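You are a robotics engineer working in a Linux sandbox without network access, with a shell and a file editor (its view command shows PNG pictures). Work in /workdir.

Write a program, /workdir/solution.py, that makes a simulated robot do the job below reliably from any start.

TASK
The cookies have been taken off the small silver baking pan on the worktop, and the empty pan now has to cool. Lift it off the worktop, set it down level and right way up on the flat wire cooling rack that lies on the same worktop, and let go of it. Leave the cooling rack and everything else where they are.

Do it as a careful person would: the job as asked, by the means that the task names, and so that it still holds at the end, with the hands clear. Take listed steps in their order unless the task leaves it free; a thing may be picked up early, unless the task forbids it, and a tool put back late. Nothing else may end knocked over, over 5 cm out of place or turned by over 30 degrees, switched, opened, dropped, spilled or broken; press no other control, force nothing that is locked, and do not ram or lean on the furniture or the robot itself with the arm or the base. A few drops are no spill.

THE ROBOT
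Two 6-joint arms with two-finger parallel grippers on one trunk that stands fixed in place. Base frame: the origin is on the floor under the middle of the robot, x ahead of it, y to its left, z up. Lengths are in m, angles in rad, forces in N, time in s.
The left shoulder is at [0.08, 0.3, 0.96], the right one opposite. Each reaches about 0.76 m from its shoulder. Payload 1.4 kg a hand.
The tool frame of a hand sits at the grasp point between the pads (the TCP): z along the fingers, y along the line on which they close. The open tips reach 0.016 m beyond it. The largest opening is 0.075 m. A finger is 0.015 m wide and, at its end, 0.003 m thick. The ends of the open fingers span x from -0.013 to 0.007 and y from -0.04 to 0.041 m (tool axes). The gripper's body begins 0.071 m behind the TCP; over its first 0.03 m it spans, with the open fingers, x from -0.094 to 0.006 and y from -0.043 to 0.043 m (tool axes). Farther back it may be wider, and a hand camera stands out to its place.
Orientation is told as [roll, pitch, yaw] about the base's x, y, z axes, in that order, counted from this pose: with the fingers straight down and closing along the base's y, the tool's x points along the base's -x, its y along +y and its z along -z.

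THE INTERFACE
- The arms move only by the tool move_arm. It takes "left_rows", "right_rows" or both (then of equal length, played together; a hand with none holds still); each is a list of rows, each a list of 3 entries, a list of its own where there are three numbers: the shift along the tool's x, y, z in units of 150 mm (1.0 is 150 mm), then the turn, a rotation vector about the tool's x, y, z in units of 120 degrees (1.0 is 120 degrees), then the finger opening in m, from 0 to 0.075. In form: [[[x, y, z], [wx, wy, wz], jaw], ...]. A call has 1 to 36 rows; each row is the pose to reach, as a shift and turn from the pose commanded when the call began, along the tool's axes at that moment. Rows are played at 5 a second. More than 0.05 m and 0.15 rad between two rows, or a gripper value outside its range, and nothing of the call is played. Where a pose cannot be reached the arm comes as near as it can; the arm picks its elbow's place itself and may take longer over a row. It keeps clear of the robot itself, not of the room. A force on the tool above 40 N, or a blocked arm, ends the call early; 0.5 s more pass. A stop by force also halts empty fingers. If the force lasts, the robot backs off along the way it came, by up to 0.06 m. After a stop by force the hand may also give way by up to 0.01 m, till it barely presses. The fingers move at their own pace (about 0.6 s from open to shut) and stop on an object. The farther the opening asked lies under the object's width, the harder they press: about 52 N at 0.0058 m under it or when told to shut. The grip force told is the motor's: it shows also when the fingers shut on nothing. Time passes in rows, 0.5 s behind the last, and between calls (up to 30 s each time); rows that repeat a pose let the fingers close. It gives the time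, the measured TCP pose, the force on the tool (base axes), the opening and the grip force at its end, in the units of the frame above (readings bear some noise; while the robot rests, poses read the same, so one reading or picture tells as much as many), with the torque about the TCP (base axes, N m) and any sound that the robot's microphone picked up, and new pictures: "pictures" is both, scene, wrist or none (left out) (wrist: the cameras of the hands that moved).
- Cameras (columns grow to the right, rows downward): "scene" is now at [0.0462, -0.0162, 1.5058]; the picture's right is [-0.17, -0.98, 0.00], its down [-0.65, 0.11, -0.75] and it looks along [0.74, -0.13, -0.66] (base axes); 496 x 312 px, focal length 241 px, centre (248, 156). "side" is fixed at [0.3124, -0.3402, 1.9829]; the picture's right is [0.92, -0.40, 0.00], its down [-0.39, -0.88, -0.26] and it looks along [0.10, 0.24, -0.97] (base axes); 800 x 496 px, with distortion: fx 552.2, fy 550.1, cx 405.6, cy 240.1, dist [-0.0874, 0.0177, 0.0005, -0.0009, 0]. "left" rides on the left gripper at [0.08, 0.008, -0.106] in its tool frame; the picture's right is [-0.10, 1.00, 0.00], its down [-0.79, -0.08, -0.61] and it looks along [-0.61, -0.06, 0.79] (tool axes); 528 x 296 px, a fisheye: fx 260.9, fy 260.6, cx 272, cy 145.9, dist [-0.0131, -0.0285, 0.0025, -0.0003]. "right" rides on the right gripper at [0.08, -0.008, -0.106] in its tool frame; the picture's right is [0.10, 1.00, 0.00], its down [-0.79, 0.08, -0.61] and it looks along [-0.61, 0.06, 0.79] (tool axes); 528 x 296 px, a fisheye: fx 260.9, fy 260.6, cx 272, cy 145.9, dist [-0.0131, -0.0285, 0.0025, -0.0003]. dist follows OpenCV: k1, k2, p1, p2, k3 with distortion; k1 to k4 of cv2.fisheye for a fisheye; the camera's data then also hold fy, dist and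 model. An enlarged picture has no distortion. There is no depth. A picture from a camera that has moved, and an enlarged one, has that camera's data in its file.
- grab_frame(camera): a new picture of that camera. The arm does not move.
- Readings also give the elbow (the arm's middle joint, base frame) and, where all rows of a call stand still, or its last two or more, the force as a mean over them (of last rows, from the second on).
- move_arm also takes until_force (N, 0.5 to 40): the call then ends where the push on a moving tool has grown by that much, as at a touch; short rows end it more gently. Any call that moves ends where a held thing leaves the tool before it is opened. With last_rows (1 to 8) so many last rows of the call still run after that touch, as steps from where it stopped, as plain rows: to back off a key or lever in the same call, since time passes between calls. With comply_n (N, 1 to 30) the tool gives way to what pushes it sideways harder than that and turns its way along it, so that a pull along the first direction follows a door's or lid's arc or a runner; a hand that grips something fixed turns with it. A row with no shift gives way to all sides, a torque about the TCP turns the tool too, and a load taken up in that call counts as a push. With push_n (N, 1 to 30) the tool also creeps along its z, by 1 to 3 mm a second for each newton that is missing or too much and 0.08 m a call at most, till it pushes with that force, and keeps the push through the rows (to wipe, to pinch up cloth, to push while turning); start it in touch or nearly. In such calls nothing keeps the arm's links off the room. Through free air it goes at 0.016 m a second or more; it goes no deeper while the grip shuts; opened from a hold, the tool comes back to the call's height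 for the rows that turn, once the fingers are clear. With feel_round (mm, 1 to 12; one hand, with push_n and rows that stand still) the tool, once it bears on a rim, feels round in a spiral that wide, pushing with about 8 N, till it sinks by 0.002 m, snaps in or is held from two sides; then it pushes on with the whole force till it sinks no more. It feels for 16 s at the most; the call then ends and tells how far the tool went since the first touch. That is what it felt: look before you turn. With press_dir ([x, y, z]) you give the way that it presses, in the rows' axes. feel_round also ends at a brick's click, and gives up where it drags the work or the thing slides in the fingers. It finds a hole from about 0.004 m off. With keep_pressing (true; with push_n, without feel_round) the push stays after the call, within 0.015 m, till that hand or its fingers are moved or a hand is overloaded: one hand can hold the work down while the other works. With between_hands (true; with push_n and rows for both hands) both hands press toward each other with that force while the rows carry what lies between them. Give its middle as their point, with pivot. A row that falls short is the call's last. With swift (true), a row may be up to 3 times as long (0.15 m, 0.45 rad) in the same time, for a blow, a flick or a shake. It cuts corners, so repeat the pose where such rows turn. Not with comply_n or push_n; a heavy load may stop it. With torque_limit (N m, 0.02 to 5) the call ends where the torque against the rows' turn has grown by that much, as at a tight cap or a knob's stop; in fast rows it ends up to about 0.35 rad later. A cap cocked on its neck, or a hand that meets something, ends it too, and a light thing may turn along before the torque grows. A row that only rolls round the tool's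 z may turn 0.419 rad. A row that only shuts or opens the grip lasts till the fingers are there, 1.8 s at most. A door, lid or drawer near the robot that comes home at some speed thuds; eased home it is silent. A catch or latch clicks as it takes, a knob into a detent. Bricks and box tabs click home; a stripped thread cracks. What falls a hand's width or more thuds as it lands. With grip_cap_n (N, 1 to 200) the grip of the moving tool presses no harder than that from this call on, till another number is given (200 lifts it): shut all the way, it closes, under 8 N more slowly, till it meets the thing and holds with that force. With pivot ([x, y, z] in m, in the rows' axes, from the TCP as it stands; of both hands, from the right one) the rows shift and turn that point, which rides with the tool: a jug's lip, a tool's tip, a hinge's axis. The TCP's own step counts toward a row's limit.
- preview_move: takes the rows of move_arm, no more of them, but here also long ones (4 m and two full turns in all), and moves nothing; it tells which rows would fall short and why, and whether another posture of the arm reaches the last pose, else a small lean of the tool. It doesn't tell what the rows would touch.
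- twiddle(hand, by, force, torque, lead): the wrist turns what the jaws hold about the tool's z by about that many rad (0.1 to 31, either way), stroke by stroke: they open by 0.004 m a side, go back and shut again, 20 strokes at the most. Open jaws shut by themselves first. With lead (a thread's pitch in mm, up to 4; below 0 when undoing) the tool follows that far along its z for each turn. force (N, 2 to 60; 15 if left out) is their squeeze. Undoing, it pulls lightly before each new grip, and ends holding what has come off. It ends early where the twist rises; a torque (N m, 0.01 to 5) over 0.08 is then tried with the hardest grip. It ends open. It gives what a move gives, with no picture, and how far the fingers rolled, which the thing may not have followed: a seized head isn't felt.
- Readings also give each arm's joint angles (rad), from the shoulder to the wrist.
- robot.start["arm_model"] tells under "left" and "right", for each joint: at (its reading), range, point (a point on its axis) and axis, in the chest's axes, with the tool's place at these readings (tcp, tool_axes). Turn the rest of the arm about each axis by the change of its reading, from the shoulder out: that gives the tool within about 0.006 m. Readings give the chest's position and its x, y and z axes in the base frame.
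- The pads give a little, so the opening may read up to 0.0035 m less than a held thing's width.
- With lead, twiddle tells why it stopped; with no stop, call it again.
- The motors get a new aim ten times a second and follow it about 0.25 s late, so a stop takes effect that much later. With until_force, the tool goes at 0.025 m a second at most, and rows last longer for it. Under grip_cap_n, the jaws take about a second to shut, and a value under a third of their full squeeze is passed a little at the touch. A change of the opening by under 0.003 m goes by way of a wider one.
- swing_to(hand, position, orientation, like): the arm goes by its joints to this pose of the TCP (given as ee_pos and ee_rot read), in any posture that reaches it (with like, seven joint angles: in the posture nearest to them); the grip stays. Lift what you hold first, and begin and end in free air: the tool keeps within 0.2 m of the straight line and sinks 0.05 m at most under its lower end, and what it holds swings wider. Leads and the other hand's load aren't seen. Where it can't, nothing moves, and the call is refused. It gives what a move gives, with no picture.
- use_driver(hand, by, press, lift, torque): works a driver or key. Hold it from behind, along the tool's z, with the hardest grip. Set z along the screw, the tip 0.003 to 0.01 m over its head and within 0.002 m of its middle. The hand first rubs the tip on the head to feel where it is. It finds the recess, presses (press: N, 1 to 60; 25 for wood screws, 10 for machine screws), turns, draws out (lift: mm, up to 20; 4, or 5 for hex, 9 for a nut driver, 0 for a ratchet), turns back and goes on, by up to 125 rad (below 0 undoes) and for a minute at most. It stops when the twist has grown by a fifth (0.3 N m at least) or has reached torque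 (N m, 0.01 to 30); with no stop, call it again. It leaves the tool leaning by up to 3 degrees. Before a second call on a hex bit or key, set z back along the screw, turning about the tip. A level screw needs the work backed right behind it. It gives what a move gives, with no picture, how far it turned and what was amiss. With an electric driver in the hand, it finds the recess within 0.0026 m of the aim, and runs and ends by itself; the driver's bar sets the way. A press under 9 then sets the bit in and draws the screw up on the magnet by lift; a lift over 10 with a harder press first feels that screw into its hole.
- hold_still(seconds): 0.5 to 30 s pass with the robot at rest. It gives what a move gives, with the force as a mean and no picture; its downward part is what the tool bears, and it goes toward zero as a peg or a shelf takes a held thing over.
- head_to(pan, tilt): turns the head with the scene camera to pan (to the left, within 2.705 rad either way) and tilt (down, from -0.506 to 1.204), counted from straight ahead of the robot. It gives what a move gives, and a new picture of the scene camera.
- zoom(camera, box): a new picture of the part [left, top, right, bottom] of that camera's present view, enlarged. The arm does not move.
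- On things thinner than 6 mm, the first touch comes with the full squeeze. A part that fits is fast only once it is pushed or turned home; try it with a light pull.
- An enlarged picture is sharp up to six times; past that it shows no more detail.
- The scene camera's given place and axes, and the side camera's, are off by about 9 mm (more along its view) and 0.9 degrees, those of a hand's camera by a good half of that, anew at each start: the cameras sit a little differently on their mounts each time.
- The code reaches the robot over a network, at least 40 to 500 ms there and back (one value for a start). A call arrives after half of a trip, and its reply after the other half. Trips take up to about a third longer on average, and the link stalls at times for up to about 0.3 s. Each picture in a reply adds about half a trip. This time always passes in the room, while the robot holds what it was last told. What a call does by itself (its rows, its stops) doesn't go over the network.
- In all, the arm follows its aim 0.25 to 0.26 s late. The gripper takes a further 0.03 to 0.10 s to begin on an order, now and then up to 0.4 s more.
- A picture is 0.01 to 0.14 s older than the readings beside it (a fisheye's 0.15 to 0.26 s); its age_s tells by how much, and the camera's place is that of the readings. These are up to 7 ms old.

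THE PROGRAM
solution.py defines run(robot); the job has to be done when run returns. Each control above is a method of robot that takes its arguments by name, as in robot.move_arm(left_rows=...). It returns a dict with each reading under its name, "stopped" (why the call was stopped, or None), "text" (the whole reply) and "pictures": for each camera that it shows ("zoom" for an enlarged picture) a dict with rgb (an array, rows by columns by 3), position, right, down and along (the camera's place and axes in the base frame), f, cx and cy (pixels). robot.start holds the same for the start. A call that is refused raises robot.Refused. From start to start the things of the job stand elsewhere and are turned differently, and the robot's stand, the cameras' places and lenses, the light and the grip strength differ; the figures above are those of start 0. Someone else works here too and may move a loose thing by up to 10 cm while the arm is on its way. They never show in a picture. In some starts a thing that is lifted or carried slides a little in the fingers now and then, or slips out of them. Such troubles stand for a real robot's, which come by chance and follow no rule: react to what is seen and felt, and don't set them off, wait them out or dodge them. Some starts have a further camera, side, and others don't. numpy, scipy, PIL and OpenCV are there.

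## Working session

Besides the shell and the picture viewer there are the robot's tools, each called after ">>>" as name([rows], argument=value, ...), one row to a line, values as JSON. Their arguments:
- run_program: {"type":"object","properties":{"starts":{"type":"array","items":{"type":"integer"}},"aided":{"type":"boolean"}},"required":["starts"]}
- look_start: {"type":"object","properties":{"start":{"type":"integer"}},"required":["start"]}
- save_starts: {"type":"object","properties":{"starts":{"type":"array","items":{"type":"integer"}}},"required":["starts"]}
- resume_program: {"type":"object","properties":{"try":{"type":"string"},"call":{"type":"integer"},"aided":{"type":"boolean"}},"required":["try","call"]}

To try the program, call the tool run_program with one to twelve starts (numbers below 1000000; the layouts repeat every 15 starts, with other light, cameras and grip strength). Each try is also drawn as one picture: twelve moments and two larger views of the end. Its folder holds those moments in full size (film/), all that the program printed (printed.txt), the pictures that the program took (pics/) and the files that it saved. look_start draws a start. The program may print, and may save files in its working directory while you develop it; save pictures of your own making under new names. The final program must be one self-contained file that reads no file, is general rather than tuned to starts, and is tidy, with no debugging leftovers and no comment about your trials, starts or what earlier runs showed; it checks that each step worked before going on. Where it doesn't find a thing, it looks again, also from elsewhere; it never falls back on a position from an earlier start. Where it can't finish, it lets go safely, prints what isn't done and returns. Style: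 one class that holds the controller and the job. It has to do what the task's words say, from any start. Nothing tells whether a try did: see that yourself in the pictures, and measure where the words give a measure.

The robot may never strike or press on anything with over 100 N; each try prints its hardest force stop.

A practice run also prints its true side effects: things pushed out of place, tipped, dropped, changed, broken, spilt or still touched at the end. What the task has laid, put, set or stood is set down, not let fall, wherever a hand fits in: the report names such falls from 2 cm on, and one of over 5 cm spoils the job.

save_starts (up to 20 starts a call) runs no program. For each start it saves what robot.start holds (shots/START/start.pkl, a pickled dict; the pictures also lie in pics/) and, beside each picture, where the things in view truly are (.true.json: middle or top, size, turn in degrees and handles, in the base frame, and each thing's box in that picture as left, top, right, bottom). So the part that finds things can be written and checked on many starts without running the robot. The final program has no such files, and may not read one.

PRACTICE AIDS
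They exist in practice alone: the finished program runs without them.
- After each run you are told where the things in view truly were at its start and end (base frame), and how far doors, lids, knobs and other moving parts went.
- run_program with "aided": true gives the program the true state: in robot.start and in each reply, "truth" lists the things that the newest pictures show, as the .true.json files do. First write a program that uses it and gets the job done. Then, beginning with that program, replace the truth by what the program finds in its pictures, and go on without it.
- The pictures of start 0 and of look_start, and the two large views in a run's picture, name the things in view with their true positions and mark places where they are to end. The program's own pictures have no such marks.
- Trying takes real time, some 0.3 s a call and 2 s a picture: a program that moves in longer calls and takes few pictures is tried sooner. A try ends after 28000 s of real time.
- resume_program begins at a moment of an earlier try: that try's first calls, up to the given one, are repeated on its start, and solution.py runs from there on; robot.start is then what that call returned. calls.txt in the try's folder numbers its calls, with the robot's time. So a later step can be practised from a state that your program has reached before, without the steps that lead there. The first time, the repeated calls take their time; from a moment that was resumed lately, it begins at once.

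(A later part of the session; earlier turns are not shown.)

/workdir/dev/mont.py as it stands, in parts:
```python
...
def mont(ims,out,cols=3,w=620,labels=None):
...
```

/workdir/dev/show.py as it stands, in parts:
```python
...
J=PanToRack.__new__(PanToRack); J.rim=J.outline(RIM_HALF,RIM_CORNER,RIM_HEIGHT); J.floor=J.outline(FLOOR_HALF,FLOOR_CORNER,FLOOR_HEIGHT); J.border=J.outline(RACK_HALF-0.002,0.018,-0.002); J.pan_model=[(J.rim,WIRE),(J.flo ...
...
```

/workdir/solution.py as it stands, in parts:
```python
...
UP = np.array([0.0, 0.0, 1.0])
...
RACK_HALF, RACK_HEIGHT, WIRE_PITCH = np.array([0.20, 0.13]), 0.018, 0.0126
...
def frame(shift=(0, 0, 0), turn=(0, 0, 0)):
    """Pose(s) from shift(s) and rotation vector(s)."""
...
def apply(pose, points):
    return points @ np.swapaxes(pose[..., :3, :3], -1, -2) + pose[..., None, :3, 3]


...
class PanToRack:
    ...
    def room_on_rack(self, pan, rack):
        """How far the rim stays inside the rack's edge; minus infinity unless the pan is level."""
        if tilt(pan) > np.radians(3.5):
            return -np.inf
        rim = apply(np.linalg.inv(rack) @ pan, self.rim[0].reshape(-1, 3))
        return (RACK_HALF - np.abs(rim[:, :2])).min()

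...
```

>>> run_program(starts=[2000,2001,2002,2003,2004,2005,2006,2007,2008,2009,2010,2011])

```text
start 2000: the program ran to its end; ended at 98 s after 56 calls; force stops 0; side effects: none; picture: runs/025_start2000/film.png
truly, at the start (base frame, m): small baking pan middle [0.53, -0.298, 0.922], turned 89.0 degrees; cooling rack top [0.591, 0.107, 0.928], turned -90.0 degrees; cooling rack middle [0.591, 0.107, 0.919], turned -90.0 degrees; dish cloth middle [0.602, 0.508, 0.911], its own corners [[0.433, 0.667, 0.911], [0.444, 0.362, 0.912], [0.752, 0.361, 0.911], [0.741, 0.665, 0.911]], 100% lying open; top supply cupboard drawer middle [0.663, 0.378, 0.787], slid to 0.0 (shut 0.0, open 0.475); mini oven door middle [0.667, -0.451, 1.053], turned to -0.0 degrees (shut 0.0, open 88.0); second supply cupboard drawer middle [0.663, 0.378, 0.641], slid to 0.0 (shut 0.0, open 0.475); left supply cupboard cupboard door middle [0.465, -0.118, 0.515], turned to 0.0 degrees (shut 0.0, open 94.0)
truly, at the end (base frame, m): small baking pan middle [0.597, 0.104, 0.94], turned 92.0 degrees; cooling rack top [0.591, 0.107, 0.928], turned -90.0 degrees; dish cloth middle [0.602, 0.508, 0.911], its own corners [[0.433, 0.667, 0.911], [0.444, 0.362, 0.912], [0.752, 0.361, 0.911], [0.741, 0.665, 0.911]], 100% lying open; mini oven door middle [0.667, -0.451, 1.053], turned to -0.0 degrees (shut 0.0, open 88.0)
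truly, parts that move: top supply cupboard drawer slides from 0 (shut) to 475 (open) mm: 0 at the start, 0 to 0 on the way, 0 at the end; mini oven door turns from 0 (shut) to 88 (open) degrees: -0 at the start, -0 to -0 on the way, -0 at the end; second supply cupboard drawer slides from 0 (shut) to 475 (open) mm: 0 at the start, 0 to 0 on the way, 0 at the end; left supply cupboard cupboard door turns from 0 (shut) to 94 (open) degrees: 0 at the start, 0 to 0 on the way, 0 at the end; mini oven timer dial turns from 0 (shut) to 270 (open) degrees: -0 at the start, -0 to -0 on the way, -0 at the end
Done: the pan lies level on the cooling rack and the hands are clear.

start 2001: the program ran to its end; ended at 78 s after 54 calls; force stops 0; side effects: none; picture: runs/025_start2001/film.png
truly, at the start (base frame, m): small baking pan middle [0.532, -0.114, 0.922], turned 163.0 degrees; cooling rack top [0.56, 0.214, 0.928], turned -2.0 degrees; dish cloth middle [0.602, 0.558, 0.911], its own corners [[0.433, 0.717, 0.911], [0.444, 0.412, 0.912], [0.752, 0.411, 0.911], [0.741, 0.715, 0.911]], 100% lying open; mini oven door middle [0.667, -0.401, 1.053], turned to -0.0 degrees (shut 0.0, open 88.0); cooling rack middle [0.56, 0.214, 0.919], turned -2.0 degrees; right supply cupboard cupboard door middle [0.465, -0.475, 0.515], turned to 0.0 degrees (shut 0.0, open 94.0)
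truly, at the end (base frame, m): small baking pan middle [0.573, 0.209, 0.94], turned 179.0 degrees; cooling rack top [0.56, 0.214, 0.928], turned -2.0 degrees; dish cloth middle [0.602, 0.558, 0.911], its own corners [[0.433, 0.717, 0.911], [0.444, 0.412, 0.912], [0.752, 0.411, 0.911], [0.741, 0.715, 0.911]], 100% lying open; cooling rack middle [0.56, 0.214, 0.919], turned -2.0 degrees; mini oven door middle [0.667, -0.401, 1.053], turned to -0.0 degrees (shut 0.0, open 88.0); mini oven timer dial middle [0.653, -0.622, 1.004], turned to -0.0 degrees (shut 0.0, open 270.0); mini oven temperature dial middle [0.653, -0.622, 1.102], turned to -0.0 degrees (shut 0.0, open 270.0)
truly, parts that move: mini oven door turns from 0 (shut) to 88 (open) degrees: -0 at the start, -0 to -0 on the way, -0 at the end; right supply cupboard cupboard door turns from 0 (shut) to 94 (open) degrees: 0 at the start, 0 to 0 on the way, 0 at the end; mini oven timer dial turns from 0 (shut) to 270 (open) degrees: -0 at the start, -0 to -0 on the way, -0 at the end; mini oven temperature dial turns from 0 (shut) to 270 (open) degrees: -0 at the start, -0 to -0 on the way, -0 at the end; left supply cupboard cupboard door turns from 0 (shut) to 94 (open) degrees: 0 at the start, 0 to 0 on the way, 0 at the end; top supply cupboard drawer slides from 0 (shut) to 475 (open) mm: 0 at the start, 0 to 0 on the way, 0 at the end; second supply cupboard drawer slides from 0 (shut) to 475 (open) mm: 0 at the start, 0 to 0 on the way, 0 at the end
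Done: the pan lies level on the cooling rack and the hands are clear.

start 2002: the program ran to its end; ended at 141 s after 98 calls; force stops 0; side effects: none; picture: runs/025_start2002/film.png
truly, at the start (base frame, m): small baking pan middle [0.534, -0.229, 0.922], turned -91.0 degrees; cooling rack top [0.575, 0.061, 0.928], turned -2.0 degrees; dish cloth middle [0.602, 0.458, 0.911], its own corners [[0.433, 0.617, 0.911], [0.444, 0.312, 0.912], [0.752, 0.311, 0.911], [0.741, 0.615, 0.911]], 100% lying open; cooling rack middle [0.575, 0.061, 0.919], turned -2.0 degrees; top supply cupboard drawer middle [0.663, 0.328, 0.787], slid to 0.0 (shut 0.0, open 0.475); left supply cupboard cupboard door middle [0.465, -0.168, 0.515], turned to 0.0 degrees (shut 0.0, open 94.0); second supply cupboard drawer middle [0.663, 0.328, 0.641], slid to 0.0 (shut 0.0, open 0.475); mini oven door middle [0.667, -0.501, 1.053], turned to -0.0 degrees (shut 0.0, open 88.0)
truly, at the end (base frame, m): small baking pan middle [0.543, 0.06, 0.94], turned -10.0 degrees; cooling rack top [0.575, 0.061, 0.928], turned -2.0 degrees; dish cloth middle [0.602, 0.458, 0.911], its own corners [[0.433, 0.617, 0.911], [0.444, 0.312, 0.912], [0.752, 0.311, 0.911], [0.741, 0.615, 0.911]], 100% lying open; mini oven door middle [0.667, -0.501, 1.053], turned to -0.0 degrees (shut 0.0, open 88.0)
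truly, parts that move: top supply cupboard drawer slides from 0 (shut) to 475 (open) mm: 0 at the start, 0 to 0 on the way, 0 at the end; left supply cupboard cupboard door turns from 0 (shut) to 94 (open) degrees: 0 at the start, 0 to 0 on the way, 0 at the end; second supply cupboard drawer slides from 0 (shut) to 475 (open) mm: 0 at the start, 0 to 0 on the way, 0 at the end; mini oven door turns from 0 (shut) to 88 (open) degrees: -0 at the start, -0 to -0 on the way, -0 at the end
Done: the pan lies level on the cooling rack and the hands are clear.

start 2003: the program ran to its end; ended at 156 s after 103 calls; force stops 0; side effects: none; picture: runs/025_start2003/film.png
truly, at the start (base frame, m): small baking pan middle [0.565, -0.095, 0.922], turned 82.0 degrees; cooling rack top [0.59, 0.238, 0.928], turned 0.0 degrees; cooling rack middle [0.59, 0.238, 0.919], turned 0.0 degrees; mini oven door middle [0.667, -0.351, 1.053], turned to -0.0 degrees (shut 0.0, open 88.0); top supply cupboard drawer middle [0.663, 0.478, 0.787], slid to 0.0 (shut 0.0, open 0.475); right supply cupboard cupboard door middle [0.465, -0.425, 0.515], turned to 0.0 degrees (shut 0.0, open 94.0); dish cloth middle [0.602, 0.608, 0.911], its own corners [[0.433, 0.767, 0.911], [0.444, 0.462, 0.912], [0.752, 0.461, 0.911], [0.741, 0.765, 0.911]], 100% lying open
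truly, at the end (base frame, m): small baking pan middle [0.599, 0.232, 0.94], turned -179.0 degrees; cooling rack top [0.59, 0.238, 0.928], turned 0.0 degrees; dish cloth middle [0.602, 0.608, 0.911], its own corners [[0.433, 0.767, 0.911], [0.444, 0.462, 0.912], [0.752, 0.461, 0.911], [0.741, 0.765, 0.911]], 100% lying open; cooling rack middle [0.59, 0.238, 0.919], turned 0.0 degrees; mini oven timer dial middle [0.653, -0.572, 1.004], turned to -0.0 degrees (shut 0.0, open 270.0); mini oven door middle [0.667, -0.351, 1.053], turned to -0.0 degrees (shut 0.0, open 88.0); mini oven temperature dial middle [0.653, -0.572, 1.102], turned to -0.0 degrees (shut 0.0, open 270.0)
truly, parts that move: mini oven door turns from 0 (shut) to 88 (open) degrees: -0 at the start, -0 to -0 on the way, -0 at the end; top supply cupboard drawer slides from 0 (shut) to 475 (open) mm: 0 at the start, 0 to 0 on the way, 0 at the end; right supply cupboard cupboard door turns from 0 (shut) to 94 (open) degrees: 0 at the start, 0 to 0 on the way, 0 at the end; mini oven timer dial turns from 0 (shut) to 270 (open) degrees: -0 at the start, -0 to -0 on the way, -0 at the end; mini oven temperature dial turns from 0 (shut) to 270 (open) degrees: -0 at the start, -0 to -0 on the way, -0 at the end; left supply cupboard cupboard door turns from 0 (shut) to 94 (open) degrees: 0 at the start, 0 to 0 on the way, 0 at the end; second supply cupboard drawer slides from 0 (shut) to 475 (open) mm: 0 at the start, 0 to 0 on the way, 0 at the end
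Done: the pan lies level on the cooling rack and the hands are clear.

start 2004: the program ran to its end; ended at 153 s after 100 calls; force stops 0; side effects: none; picture: runs/025_start2004/film.png
truly, at the start (base frame, m): small baking pan middle [0.53, -0.221, 0.922], turned -92.0 degrees; cooling rack top [0.555, 0.184, 0.928], turned 90.0 degrees; cooling rack middle [0.555, 0.184, 0.919], turned 90.0 degrees; top supply cupboard drawer middle [0.663, 0.428, 0.787], slid to 0.0 (shut 0.0, open 0.475); dish cloth middle [0.602, 0.558, 0.911], its own corners [[0.433, 0.717, 0.911], [0.444, 0.412, 0.912], [0.752, 0.411, 0.911], [0.741, 0.715, 0.911]], 100% lying open; mini oven door middle [0.667, -0.401, 1.053], turned to -0.0 degrees (shut 0.0, open 88.0); right supply cupboard cupboard door middle [0.465, -0.475, 0.515], turned to 0.0 degrees (shut 0.0, open 94.0)
truly, at the end (base frame, m): small baking pan middle [0.569, 0.182, 0.94], turned -91.0 degrees; cooling rack top [0.556, 0.184, 0.928], turned 90.0 degrees; dish cloth middle [0.602, 0.558, 0.911], its own corners [[0.433, 0.717, 0.911], [0.444, 0.412, 0.912], [0.752, 0.411, 0.911], [0.741, 0.715, 0.911]], 100% lying open; cooling rack middle [0.556, 0.184, 0.919], turned 90.0 degrees; mini oven door middle [0.667, -0.401, 1.053], turned to -0.0 degrees (shut 0.0, open 88.0); mini oven timer dial middle [0.653, -0.622, 1.004], turned to -0.0 degrees (shut 0.0, open 270.0); mini oven temperature dial middle [0.653, -0.622, 1.102], turned to -0.0 degrees (shut 0.0, open 270.0)
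truly, parts that move: top supply cupboard drawer slides from 0 (shut) to 475 (open) mm: 0 at the start, 0 to 0 on the way, 0 at the end; mini oven door turns from 0 (shut) to 88 (open) degrees: -0 at the start, -0 to -0 on the way, -0 at the end; right supply cupboard cupboard door turns from 0 (shut) to 94 (open) degrees: 0 at the start, 0 to 0 on the way, 0 at the end; mini oven timer dial turns from 0 (shut) to 270 (open) degrees: -0 at the start, -0 to -0 on the way, -0 at the end; mini oven temperature dial turns from 0 (shut) to 270 (open) degrees: -0 at the start, -0 to -0 on the way, -0 at the end; left supply cupboard cupboard door turns from 0 (shut) to 94 (open) degrees: 0 at the start, 0 to 0 on the way, 0 at the end; second supply cupboard drawer slides from 0 (shut) to 475 (open) mm: 0 at the start, 0 to 0 on the way, 0 at the end
Done: the pan lies level on the cooling rack and the hands are clear.

start 2005: the program ran to its end; ended at 143 s after 102 calls; force stops 0; side effects: none; picture: runs/025_start2005/film.png
truly, at the start (base frame, m): small baking pan middle [0.532, -0.213, 0.922], turned -93.0 degrees; cooling rack top [0.59, 0.102, 0.928], turned 0.0 degrees; cooling rack middle [0.59, 0.102, 0.919], turned 0.0 degrees; dish cloth middle [0.602, 0.508, 0.911], its own corners [[0.433, 0.667, 0.911], [0.444, 0.362, 0.912], [0.752, 0.361, 0.911], [0.741, 0.665, 0.911]], 100% lying open; top supply cupboard drawer middle [0.663, 0.378, 0.787], slid to 0.0 (shut 0.0, open 0.475); mini oven door middle [0.667, -0.451, 1.053], turned to -0.0 degrees (shut 0.0, open 88.0); second supply cupboard drawer middle [0.663, 0.378, 0.641], slid to 0.0 (shut 0.0, open 0.475); left supply cupboard cupboard door middle [0.465,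 -0.118, 0.515], turned to 0.0 degrees (shut 0.0, open 94.0)
truly, at the end (base frame, m): small baking pan middle [0.597, 0.092, 0.94], turned -7.0 degrees; cooling rack top [0.59, 0.102, 0.928], turned 0.0 degrees; dish cloth middle [0.602, 0.508, 0.911], its own corners [[0.433, 0.667, 0.911], [0.444, 0.362, 0.912], [0.752, 0.361, 0.911], [0.741, 0.665, 0.911]], 100% lying open; mini oven door middle [0.667, -0.451, 1.053], turned to -0.0 degrees (shut 0.0, open 88.0)
truly, parts that move: top supply cupboard drawer slides from 0 (shut) to 475 (open) mm: 0 at the start, 0 to 0 on the way, 0 at the end; mini oven door turns from 0 (shut) to 88 (open) degrees: -0 at the start, -0 to -0 on the way, -0 at the end; second supply cupboard drawer slides from 0 (shut) to 475 (open) mm: 0 at the start, 0 to 0 on the way, 0 at the end; left supply cupboard cupboard door turns from 0 (shut) to 94 (open) degrees: 0 at the start, 0 to 0 on the way, 0 at the end
Done: the pan lies level on the cooling rack and the hands are clear.

start 2006: the program ran to its end; ended at 80 s after 52 calls; force stops 0; side effects: none; picture: runs/025_start2006/film.png
truly, at the start (base frame, m): small baking pan middle [0.504, -0.248, 0.922], turned -90.0 degrees; cooling rack top [0.552, 0.147, 0.928], turned 71.0 degrees; cooling rack middle [0.552, 0.147, 0.919], turned 71.0 degrees; mini oven door middle [0.667, -0.351, 1.053], turned to -0.0 degrees (shut 0.0, open 88.0); top supply cupboard drawer middle [0.663, 0.478, 0.787], slid to 0.0 (shut 0.0, open 0.475); right supply cupboard cupboard door middle [0.465, -0.425, 0.515], turned to 0.0 degrees (shut 0.0, open 94.0); dish cloth middle [0.602, 0.608, 0.911], its own corners [[0.433, 0.767, 0.911], [0.444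, 0.462, 0.912], [0.752, 0.461, 0.911], [0.741, 0.765, 0.911]], 100% lying open
truly, at the end (base frame, m): small baking pan middle [0.539, 0.115, 0.94], turned -108.0 degrees; cooling rack top [0.552, 0.147, 0.928], turned 71.0 degrees; dish cloth middle [0.602, 0.608, 0.911], its own corners [[0.433, 0.767, 0.911], [0.444, 0.462, 0.912], [0.752, 0.461, 0.911], [0.741, 0.765, 0.911]], 100% lying open; mini oven timer dial middle [0.653, -0.572, 1.004], turned to -0.0 degrees (shut 0.0, open 270.0); mini oven door middle [0.667, -0.351, 1.053], turned to -0.0 degrees (shut 0.0, open 88.0); mini oven temperature dial middle [0.653, -0.572, 1.102], turned to -0.0 degrees (shut 0.0, open 270.0); cooling rack middle [0.552, 0.147, 0.919], turned 71.0 degrees
truly, parts that move: mini oven door turns from 0 (shut) to 88 (open) degrees: -0 at the start, -0 to -0 on the way, -0 at the end; top supply cupboard drawer slides from 0 (shut) to 475 (open) mm: 0 at the start, 0 to 0 on the way, 0 at the end; right supply cupboard cupboard door turns from 0 (shut) to 94 (open) degrees: 0 at the start, 0 to 0 on the way, 0 at the end; mini oven timer dial turns from 0 (shut) to 270 (open) degrees: -0 at the start, -0 to -0 on the way, -0 at the end; mini oven temperature dial turns from 0 (shut) to 270 (open) degrees: -0 at the start, -0 to -0 on the way, -0 at the end
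Done: the pan lies level on the cooling rack and the hands are clear.

start 2007: the program ran to its end; ended at 110 s after 57 calls; force stops 0; side effects: none; picture: runs/025_start2007/film.png
truly, at the start (base frame, m): small baking pan middle [0.654, -0.121, 0.922], turned 18.0 degrees; cooling rack top [0.59, 0.196, 0.928], turned 0.0 degrees; cooling rack middle [0.59, 0.196, 0.919], turned 0.0 degrees; top supply cupboard drawer middle [0.663, 0.428, 0.787], slid to 0.0 (shut 0.0, open 0.475); dish cloth middle [0.602, 0.558, 0.911], its own corners [[0.433, 0.717, 0.911], [0.444, 0.412, 0.912], [0.752, 0.411, 0.911], [0.741, 0.715, 0.911]], 100% lying open; mini oven door middle [0.667, -0.401, 1.053], turned to -0.0 degrees (shut 0.0, open 88.0); right supply cupboard cupboard door middle [0.465, -0.475, 0.515], turned to 0.0 degrees (shut 0.0, open 94.0); second supply cupboard drawer middle [0.663, 0.428, 0.641], slid to 0.0 (shut 0.0, open 0.475)
truly, at the end (base frame, m): small baking pan middle [0.591, 0.201, 0.94], turned 2.0 degrees; cooling rack top [0.59, 0.196, 0.928], turned 0.0 degrees; dish cloth middle [0.602, 0.558, 0.911], its own corners [[0.433, 0.717, 0.911], [0.444, 0.412, 0.912], [0.752, 0.411, 0.911], [0.741, 0.715, 0.911]], 100% lying open; mini oven door middle [0.667, -0.401, 1.053], turned to -0.0 degrees (shut 0.0, open 88.0); cooling rack middle [0.59, 0.196, 0.919], turned 0.0 degrees; mini oven temperature dial middle [0.653, -0.622, 1.102], turned to -0.0 degrees (shut 0.0, open 270.0); mini oven timer dial middle [0.653, -0.622, 1.004], turned to -0.0 degrees (shut 0.0, open 270.0)
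truly, parts that move: top supply cupboard drawer slides from 0 (shut) to 475 (open) mm: 0 at the start, 0 to 0 on the way, 0 at the end; mini oven door turns from 0 (shut) to 88 (open) degrees: -0 at the start, -0 to -0 on the way, -0 at the end; right supply cupboard cupboard door turns from 0 (shut) to 94 (open) degrees: 0 at the start, 0 to 0 on the way, 0 at the end; second supply cupboard drawer slides from 0 (shut) to 475 (open) mm: 0 at the start, 0 to 0 on the way, 0 at the end; mini oven timer dial turns from 0 (shut) to 270 (open) degrees: -0 at the start, -0 to -0 on the way, -0 at the end; mini oven temperature dial turns from 0 (shut) to 270 (open) degrees: -0 at the start, -0 to -0 on the way, -0 at the end; left supply cupboard cupboard door turns from 0 (shut) to 94 (open) degrees: 0 at the start, 0 to 0 on the way, 0 at the end
Done: the pan lies level on the cooling rack and the hands are clear.

start 2008: the program ran to its end; ended at 201 s after 138 calls; force stops 0; side effects: none; picture: runs/025_start2008/film.png
truly, at the start (base frame, m): small baking pan middle [0.549, -0.145, 0.922], turned 80.0 degrees; cooling rack top [0.59, 0.163, 0.928], turned 0.0 degrees; cooling rack middle [0.59, 0.163, 0.919], turned 0.0 degrees; dish cloth middle [0.602, 0.558, 0.911], its own corners [[0.433, 0.717, 0.911], [0.444, 0.412, 0.912], [0.752, 0.411, 0.911], [0.741, 0.715, 0.911]], 100% lying open; top supply cupboard drawer middle [0.663, 0.428, 0.787], slid to 0.0 (shut 0.0, open 0.475); mini oven door middle [0.667, -0.401, 1.053], turned to -0.0 degrees (shut 0.0, open 88.0); right supply cupboard cupboard door middle [0.465, -0.475, 0.515], turned to 0.0 degrees (shut 0.0, open 94.0); second supply cupboard drawer middle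 [0.663, 0.428, 0.641], slid to 0.0 (shut 0.0, open 0.475)
truly, at the end (base frame, m): small baking pan middle [0.597, 0.162, 0.94], turned 177.0 degrees; cooling rack top [0.591, 0.162, 0.928], turned 0.0 degrees; dish cloth middle [0.602, 0.558, 0.911], its own corners [[0.433, 0.717, 0.911], [0.444, 0.412, 0.912], [0.752, 0.411, 0.911], [0.741, 0.715, 0.911]], 100% lying open; mini oven door middle [0.667, -0.401, 1.053], turned to -0.0 degrees (shut 0.0, open 88.0); mini oven timer dial middle [0.653, -0.622, 1.004], turned to -0.0 degrees (shut 0.0, open 270.0); mini oven temperature dial middle [0.653, -0.622, 1.102], turned to -0.0 degrees (shut 0.0, open 270.0)
truly, parts that move: top supply cupboard drawer slides from 0 (shut) to 475 (open) mm: 0 at the start, 0 to 0 on the way, 0 at the end; mini oven door turns from 0 (shut) to 88 (open) degrees: -0 at the start, -0 to -0 on the way, -0 at the end; right supply cupboard cupboard door turns from 0 (shut) to 94 (open) degrees: 0 at the start, 0 to 0 on the way, 0 at the end; second supply cupboard drawer slides from 0 (shut) to 475 (open) mm: 0 at the start, 0 to 0 on the way, 0 at the end; mini oven timer dial turns from 0 (shut) to 270 (open) degrees: -0 at the start, -0 to -0 on the way, -0 at the end; mini oven temperature dial turns from 0 (shut) to 270 (open) degrees: -0 at the start, -0 to -0 on the way, -0 at the end; left supply cupboard cupboard door turns from 0 (shut) to 94 (open) degrees: 0 at the start, 0 to 0 on the way, 0 at the end
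Done: the pan lies level on the cooling rack and the hands are clear.

start 2009: the program ran to its end; ended at 81 s after 55 calls; force stops 0; side effects: none; picture: runs/025_start2009/film.png
truly, at the start (base frame, m): small baking pan middle [0.534, -0.127, 0.922], turned 149.0 degrees; cooling rack top [0.59, 0.187, 0.928], turned 0.0 degrees; cooling rack middle [0.59, 0.187, 0.919], turned 0.0 degrees; mini oven door middle [0.667, -0.351, 1.053], turned to -0.0 degrees (shut 0.0, open 88.0); top supply cupboard drawer middle [0.663, 0.478, 0.787], slid to 0.0 (shut 0.0, open 0.475); right supply cupboard cupboard door middle [0.465, -0.425, 0.515], turned to 0.0 degrees (shut 0.0, open 94.0); dish cloth middle [0.602, 0.608, 0.911], its own corners [[0.433, 0.767, 0.911], [0.444, 0.462, 0.912], [0.752, 0.461, 0.911], [0.741, 0.765, 0.911]], 100% lying open
truly, at the end (base frame, m): small baking pan middle [0.59, 0.189, 0.94], turned -178.0 degrees; cooling rack top [0.59, 0.187, 0.928], turned 0.0 degrees; dish cloth middle [0.602, 0.608, 0.911], its own corners [[0.433, 0.767, 0.911], [0.444, 0.462, 0.912], [0.752, 0.461, 0.911], [0.741, 0.765, 0.911]], 100% lying open; mini oven timer dial middle [0.653, -0.572, 1.004], turned to -0.0 degrees (shut 0.0, open 270.0); mini oven door middle [0.667, -0.351, 1.053], turned to -0.0 degrees (shut 0.0, open 88.0); mini oven temperature dial middle [0.653, -0.572, 1.102], turned to -0.0 degrees (shut 0.0, open 270.0); cooling rack middle [0.59, 0.187, 0.919], turned 0.0 degrees
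truly, parts that move: mini oven door turns from 0 (shut) to 88 (open) degrees: -0 at the start, -0 to -0 on the way, -0 at the end; top supply cupboard drawer slides from 0 (shut) to 475 (open) mm: 0 at the start, 0 to 0 on the way, 0 at the end; right supply cupboard cupboard door turns from 0 (shut) to 94 (open) degrees: 0 at the start, 0 to 0 on the way, 0 at the end; mini oven timer dial turns from 0 (shut) to 270 (open) degrees: -0 at the start, -0 to -0 on the way, -0 at the end; mini oven temperature dial turns from 0 (shut) to 270 (open) degrees: -0 at the start, -0 to -0 on the way, -0 at the end; left supply cupboard cupboard door turns from 0 (shut) to 94 (open) degrees: 0 at the start, 0 to 0 on the way, 0 at the end
Done: the pan lies level on the cooling rack and the hands are clear.

start 2010: the program ran to its end; ended at 161 s after 105 calls; force stops 0; side effects: none; picture: runs/025_start2010/film.png
truly, at the start (base frame, m): small baking pan middle [0.521, -0.295, 0.922], turned 71.0 degrees; cooling rack top [0.59, 0.09, 0.928], turned 0.0 degrees; cooling rack middle [0.59, 0.09, 0.919], turned 0.0 degrees; dish cloth middle [0.602, 0.558, 0.911], its own corners [[0.433, 0.717, 0.911], [0.444, 0.412, 0.912], [0.752, 0.411, 0.911], [0.741, 0.715, 0.911]], 100% lying open; mini oven timer dial middle [0.653, -0.622, 1.004], turned to -0.0 degrees (shut 0.0, open 270.0); top supply cupboard drawer middle [0.663, 0.428, 0.787], slid to 0.0 (shut 0.0, open 0.475); right supply cupboard cupboard door middle [0.465, -0.475, 0.515], turned to 0.0 degrees (shut 0.0, open 94.0); mini oven temperature dial middle [0.653, -0.622, 1.102], turned to -0.0 degrees (shut 0.0, open 270.0)
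truly, at the end (base frame, m): small baking pan middle [0.591, 0.083, 0.94], turned 172.0 degrees; cooling rack top [0.591, 0.09, 0.928], turned 0.0 degrees; dish cloth middle [0.602, 0.558, 0.911], its own corners [[0.433, 0.717, 0.911], [0.444, 0.412, 0.912], [0.752, 0.411, 0.911], [0.741, 0.715, 0.911]], 100% lying open; mini oven door middle [0.667, -0.401, 1.053], turned to -0.0 degrees (shut 0.0, open 88.0); mini oven timer dial middle [0.653, -0.622, 1.004], turned to -0.0 degrees (shut 0.0, open 270.0); mini oven temperature dial middle [0.653, -0.622, 1.102], turned to -0.0 degrees (shut 0.0, open 270.0)
truly, parts that move: mini oven timer dial turns from 0 (shut) to 270 (open) degrees: -0 at the start, -0 to -0 on the way, -0 at the end; top supply cupboard drawer slides from 0 (shut) to 475 (open) mm: 0 at the start, 0 to 0 on the way, 0 at the end; right supply cupboard cupboard door turns from 0 (shut) to 94 (open) degrees: 0 at the start, 0 to 0 on the way, 0 at the end; mini oven temperature dial turns from 0 (shut) to 270 (open) degrees: -0 at the start, -0 to -0 on the way, -0 at the end; mini oven door turns from 0 (shut) to 88 (open) degrees: -0 at the start, -0 to -0 on the way, -0 at the end; second supply cupboard drawer slides from 0 (shut) to 475 (open) mm: 0 at the start, 0 to 0 on the way, 0 at the end
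Done: the pan lies level on the cooling rack and the hands are clear.

start 2011: the program ran to its end; ended at 117 s after 64 calls; force stops 0; side effects: none; picture: runs/025_start2011/film.png
truly, at the start (base frame, m): small baking pan middle [0.528, -0.103, 0.922], turned -85.0 degrees; cooling rack top [0.619, 0.18, 0.928], turned 0.0 degrees; cooling rack middle [0.619, 0.18, 0.919], turned 0.0 degrees; dish cloth middle [0.602, 0.508, 0.911], its own corners [[0.433, 0.667, 0.911], [0.444, 0.362, 0.912], [0.752, 0.361, 0.911], [0.741, 0.665, 0.911]], 100% lying open; top supply cupboard drawer middle [0.663, 0.378, 0.787], slid to 0.0 (shut 0.0, open 0.475); mini oven door middle [0.667, -0.451, 1.053], turned to -0.0 degrees (shut 0.0, open 88.0); second supply cupboard drawer middle [0.663, 0.378, 0.641], slid to 0.0 (shut 0.0, open 0.475); left supply cupboard cupboard door middle [0.465, -0.118, 0.515], turned to 0.0 degrees (shut 0.0, open 94.0)
truly, at the end (base frame, m): small baking pan middle [0.631, 0.169, 0.94], turned -6.0 degrees; cooling rack top [0.619, 0.18, 0.928], turned 0.0 degrees; dish cloth middle [0.602, 0.508, 0.911], its own corners [[0.433, 0.667, 0.911], [0.444, 0.362, 0.912], [0.752, 0.361, 0.911], [0.741, 0.665, 0.911]], 100% lying open; mini oven door middle [0.667, -0.451, 1.053], turned to -0.0 degrees (shut 0.0, open 88.0)
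truly, parts that move: top supply cupboard drawer slides from 0 (shut) to 475 (open) mm: 0 at the start, 0 to 0 on the way, 0 at the end; mini oven door turns from 0 (shut) to 88 (open) degrees: -0 at the start, -0 to -0 on the way, -0 at the end; second supply cupboard drawer slides from 0 (shut) to 475 (open) mm: 0 at the start, 0 to 0 on the way, 0 at the end; left supply cupboard cupboard door turns from 0 (shut) to 94 (open) degrees: 0 at the start, 0 to 0 on the way, 0 at the end
Done: the pan lies level on the cooling rack and the hands are clear.
```

```bash
cd /workdir; ls runs/025_start2000 runs/025_start2000/film; cat dev/mont.py; cat > dev/room.py <<'E'
from show import *
D={2000:(.597,.104,92,.591,.107,-90),2001:(.573,.209,179,.56,.214,-2),2002:(.543,.06,-10,.575,.061,-2),2003:(.599,.232,-179,.59,.238,0),2004:(.569,.182,-91,.556,.184,90),2005:(.597,.092,-7,.59,.102,0),2006:(.539,.115,-108,.552,.147,71),2007:(.591,.201,2,.59,.196,0),2008:(.597,.162,177,.591,.162,0),2009:(.59,.189,-178,.59,.187,0),2010:(.591,.083,172,.591,.09,0),2011:(.631,.169,-6,.619,.18,0)}
for s,(x,y,a,X,Y,A) in D.items():
    P=frame((x,y,0),UP*np.radians(a)); R=frame((X,Y,0),UP*np.radians(A))
    fl=apply(np.linalg.inv(R)@P,J.floor[0].reshape(-1,3))
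    print(s,'outer rim inside rack %.0f mm'%(J.room_on_rack(P,R)*1e3-2.2),'base inside %.0f mm'%((RACK_HALF-np.abs(fl[:,:2])).min()*1e3))
E
python3 dev/room.py
```

```text
runs/025_start2000:
calls.txt
film
film.png
pics
printed.txt
solution.py

runs/025_start2000/film:
00_0s.png
01_7s.png
02_17s.png
03_27s.png
04_34s.png
05_45s.png
06_52s.png
07_64s.png
08_71s.png
09_83s.png
10_92s.png
11_98s.png
import sys,cv2,numpy as np
def mont(ims,out,cols=3,w=620,labels=None):
    ims=[cv2.imread(i) if isinstance(i,str) else i for i in ims]
    ims=[cv2.cvtColor(i,cv2.COLOR_GRAY2BGR) if i.ndim==2 else i for i in ims]
    ims=[cv2.resize(i,(w,int(i.shape[0]*w/i.shape[1])),interpolation=cv2.INTER_AREA if i.shape[1]>w else cv2.INTER_CUBIC) for i in ims]
    if labels:
        for i,l in zip(ims,labels): cv2.putText(i,str(l),(4,16),0,0.5,(0,0,255),1,cv2.LINE_AA)
    rows=[]
    for k in range(0,len(ims),cols):
        r=ims[k:k+cols]; h=max(i.shape[0] for i in r)
        r=[np.pad(i,((0,h-i.shape[0]),(0,0),(0,0))) for i in r]
        r=np.hstack(r); rows.append(np.pad(r,((0,0),(0,w*cols-r.shape[1]),(0,0))))
    cv2.imwrite(out,np.vstack(rows))
if __name__=='__main__':
    fs=sys.argv[4:]
    mont(fs,sys.argv[1],int(sys.argv[2]),int(sys.argv[3]),[f.split('/')[1][-10:]+' '+f.split('/')[-1] for f in fs])
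2000 outer rim inside rack 21 mm base inside 38 mm
2001 outer rim inside rack 24 mm base inside 41 mm
2002 outer rim inside rack 15 mm base inside 32 mm
2003 outer rim inside rack 22 mm base inside 40 mm
2004 outer rim inside rack 15 mm base inside 33 mm
2005 outer rim inside rack 8 mm base inside 26 mm
2006 outer rim inside rack 26 mm base inside 44 mm
2007 outer rim inside rack 22 mm base inside 39 mm
2008 outer rim inside rack 25 mm base inside 42 mm
2009 outer rim inside rack 25 mm base inside 42 mm
2010 outer rim inside rack 10 mm base inside 27 mm
2011 outer rim inside rack 9 mm base inside 27 mm
```

View /workdir/runs/025_start2004/film.png

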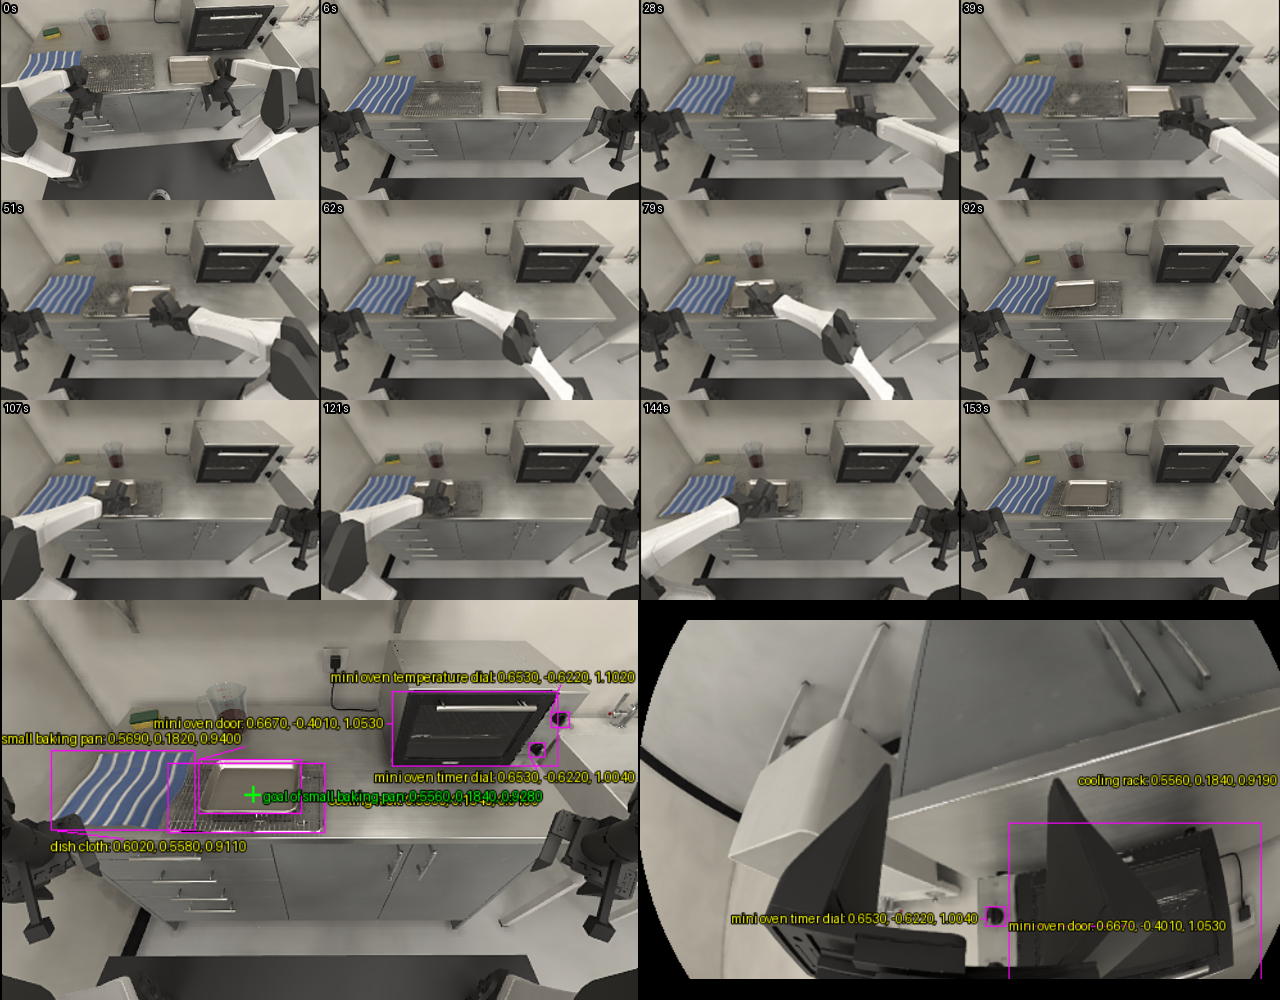

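```bash
cd /workdir; python3 - <<'E'
import sys,glob,cv2
sys.path.insert(0,'dev')
from mont import mont
ims=[];lab=[]
for r in sorted(glob.glob('runs/025_*')):
    f=sorted(glob.glob(r+'/film/*.png'))[-1]; im=cv2.imread(f); h,w=im.shape[:2]
    ims.append(im[int(.12*h):int(.75*h)]); lab.append(r[-4:])
mont(ims,'pics/m0.png',3,520,lab)
E
ls runs/025_start2004/pics | head -150 | tr '\n' ' '; cut -c1-170 runs/025_start2004/calls.txt | head -62
```

```text
000_left.json 000_left.png 000_right.json 000_right.png 000_scene.json 000_scene.png 000_side.json 000_side.png 004_scene.json 004_scene.png 005_zoom.json 005_zoom.png 006_zoom.json 006_zoom.png 007_zoom.json 007_zoom.png 008_zoom.json 008_zoom.png 009_zoom.json 009_zoom.png 010_right.json 010_right.png 012_right.json 012_right.png 013_right.json 013_right.png 014_right.json 014_right.png 015_right.json 015_right.png 017_right.json 017_right.png 018_right.json 018_right.png 019_right.json 019_right.png 020_right.json 020_right.png 022_right.json 022_right.png 023_right.json 023_right.png 024_right.json 024_right.png 025_right.json 025_right.png 027_right.json 027_right.png 028_right.json 028_right.png 029_right.json 029_right.png 031_zoom.json 031_zoom.png 032_right.json 032_right.png 033_right.json 033_right.png 034_right.json 034_right.png 036_right.json 036_right.png 037_right.json 037_right.png 038_right.json 038_right.png 040_right.json 040_right.png 041_right.json 041_right.png 042_right.json 042_right.png 044_right.json 044_right.png 045_right.json 045_right.png 046_right.json 046_right.png 048_zoom.json 048_zoom.png 049_right.json 049_right.png 050_right.json 050_right.png 062_right.json 062_right.png 070_scene.json 070_scene.png 071_zoom.json 071_zoom.png 072_zoom.json 072_zoom.png 073_zoom.json 073_zoom.png 074_zoom.json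 074_zoom.png 075_zoom.json 075_zoom.png 076_left.json 076_left.png 078_left.json 078_left.png 079_left.json 079_left.png 080_left.json 080_left.png 081_left.json 081_left.png 083_left.json 083_left.png 084_left.json 084_left.png 085_left.json 085_left.png 086_left.json 086_left.png 088_left.json 088_left.png 089_left.json 089_left.png 090_left.json 090_left.png 091_left.json 091_left.png 092_left.json 092_left.png 094_left.json 094_left.png 095_left.json 095_left.png 096_zoom.json 096_zoom.png 097_left.json 097_left.png 098_left.json 098_left.png 100_left.json 100_left.png 101_zoom.json 101_zoom.png 102_left.json 102_left.png 109_left.json 109_left.png 116_scene.json 116_scene.png 117_zoom.json 117_zoom.png 118_zoom.json 118_zoom.png 1 2.7 s move_arm
2 5.2 s move_arm
3 6.4 s head_to
4 6.6 s zoom
5 6.8 s zoom
6 7.0 s zoom
7 8.1 s zoom
8 9.4 s zoom
9 15.8 s move_arm
10 17.5 s move_arm
11 18.8 s move_arm
12 20.2 s move_arm
13 21.7 s move_arm
14 23.2 s move_arm
15 24.8 s move_arm
16 26.3 s move_arm
17 27.7 s move_arm
18 29.0 s move_arm
19 30.4 s move_arm
20 32.1 s move_arm
21 33.9 s move_arm
22 35.7 s move_arm
23 37.3 s move_arm
24 38.9 s move_arm
25 39.4 s zoom
26 41.0 s move_arm
27 43.0 s move_arm
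28 45.1 s move_arm
29 47.3 s move_arm
30 49.3 s move_arm
31 51.3 s move_arm
32 53.1 s move_arm
33 54.9 s move_arm
34 56.9 s move_arm
35 58.7 s move_arm
36 60.5 s move_arm
37 62.3 s move_arm
38 62.8 s zoom
39 64.4 s move_arm
40 65.8 s move_arm
41 67.2 s move_arm
42 68.3 s move_arm
43 69.3 s move_arm
44 70.3 s move_arm
45 71.4 s move_arm
46 72.4 s move_arm
47 73.4 s move_arm
48 74.5 s move_arm
49 75.6 s hold_still
50 75.7 s grab_frame
51 77.5 s move_arm
52 78.9 s move_arm
53 80.8 s move_arm
54 83.0 s move_arm
55 90.7 s move_arm
56 91.8 s head_to
57 92.0 s zoom
58 92.1 s zoom
59 92.3 s zoom
60 93.5 s zoom
61 95.2 s zoom
62 101.2 s move_arm
```

View /workdir/pics/m0.png

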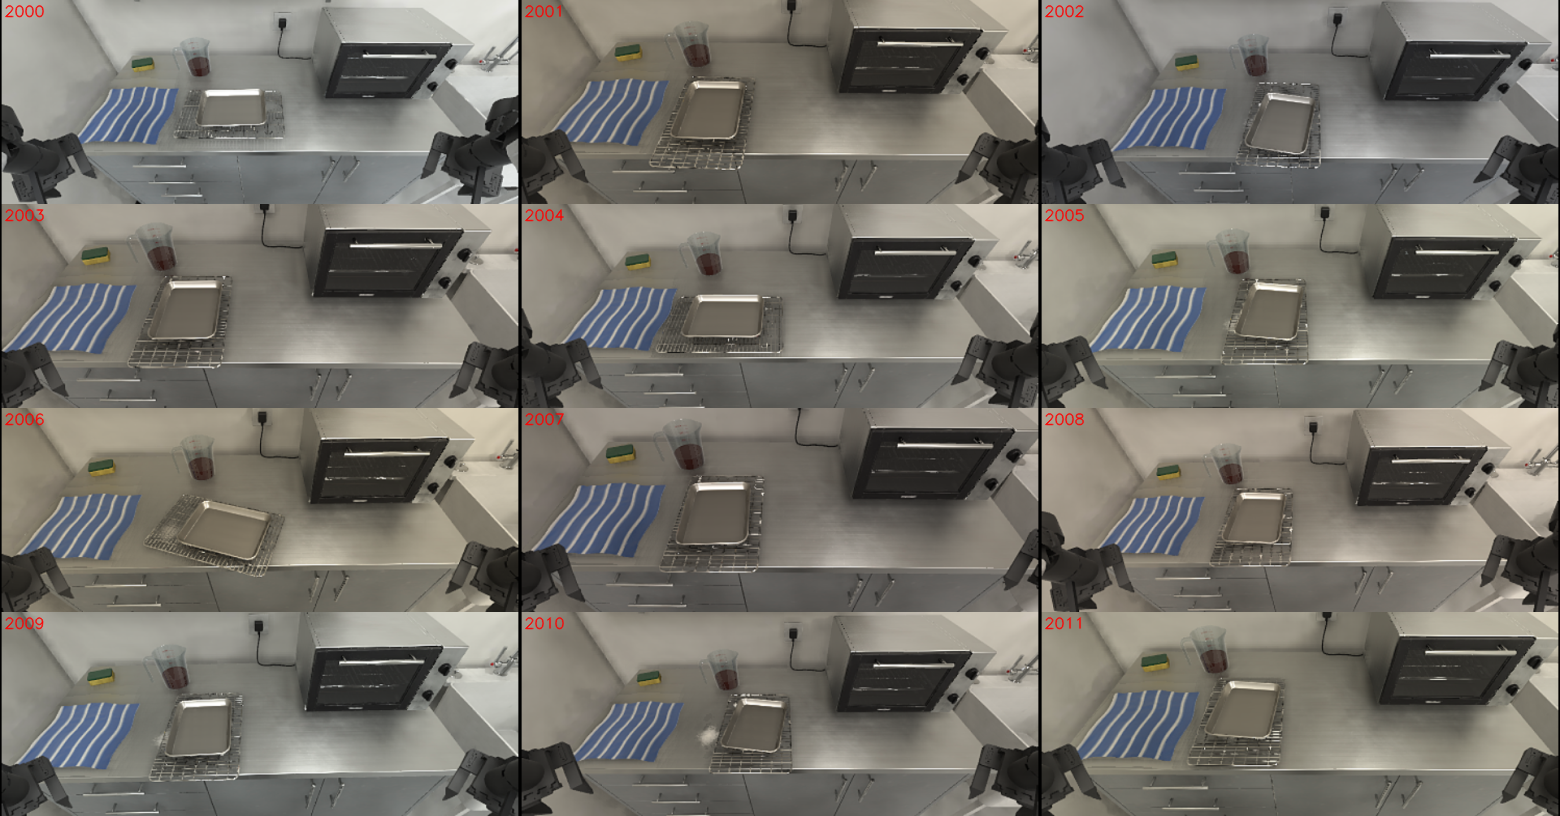

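```bash
cd /workdir; cat dev/main.py dev/wrap.py > solution.py
```

```text
(no output)
```

>>> run_program(starts=[2004], aided=true)

```text
start 2004: the program ran to its end; ended at 212 s after 141 calls; force stops 0; side effects: none; picture: runs/026_start2004/film.png
truly, at the start (base frame, m): small baking pan middle [0.53, -0.221, 0.922], turned -92.0 degrees; cooling rack top [0.555, 0.184, 0.928], turned 90.0 degrees; cooling rack middle [0.555, 0.184, 0.919], turned 90.0 degrees; top supply cupboard drawer middle [0.663, 0.428, 0.787], slid to 0.0 (shut 0.0, open 0.475); dish cloth middle [0.602, 0.558, 0.911], its own corners [[0.433, 0.717, 0.911], [0.444, 0.412, 0.912], [0.752, 0.411, 0.911], [0.741, 0.715, 0.911]], 100% lying open; mini oven door middle [0.667, -0.401, 1.053], turned to -0.0 degrees (shut 0.0, open 88.0); right supply cupboard cupboard door middle [0.465, -0.475, 0.515], turned to 0.0 degrees (shut 0.0, open 94.0)
truly, at the end (base frame, m): small baking pan middle [0.564, 0.182, 0.94], turned -89.0 degrees; cooling rack top [0.558, 0.184, 0.928], turned 90.0 degrees; dish cloth middle [0.602, 0.558, 0.911], its own corners [[0.433, 0.717, 0.911], [0.444, 0.412, 0.912], [0.752, 0.411, 0.911], [0.741, 0.715, 0.911]], 100% lying open; cooling rack middle [0.558, 0.184, 0.919], turned 90.0 degrees; mini oven door middle [0.667, -0.401, 1.053], turned to -0.0 degrees (shut 0.0, open 88.0); mini oven timer dial middle [0.653, -0.622, 1.004], turned to -0.0 degrees (shut 0.0, open 270.0); mini oven temperature dial middle [0.653, -0.622, 1.102], turned to -0.0 degrees (shut 0.0, open 270.0)
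truly, parts that move: top supply cupboard drawer slides from 0 (shut) to 475 (open) mm: 0 at the start, 0 to 0 on the way, 0 at the end; mini oven door turns from 0 (shut) to 88 (open) degrees: -0 at the start, -0 to -0 on the way, -0 at the end; right supply cupboard cupboard door turns from 0 (shut) to 94 (open) degrees: 0 at the start, 0 to 0 on the way, 0 at the end; mini oven timer dial turns from 0 (shut) to 270 (open) degrees: -0 at the start, -0 to -0 on the way, -0 at the end; mini oven temperature dial turns from 0 (shut) to 270 (open) degrees: -0 at the start, -0 to -0 on the way, -0 at the end; left supply cupboard cupboard door turns from 0 (shut) to 94 (open) degrees: 0 at the start, 0 to 0 on the way, 0 at the end; second supply cupboard drawer slides from 0 (shut) to 475 (open) mm: 0 at the start, 0 to 0 on the way, 0 at the end
Done: the pan lies level on the cooling rack and the hands are clear.
```

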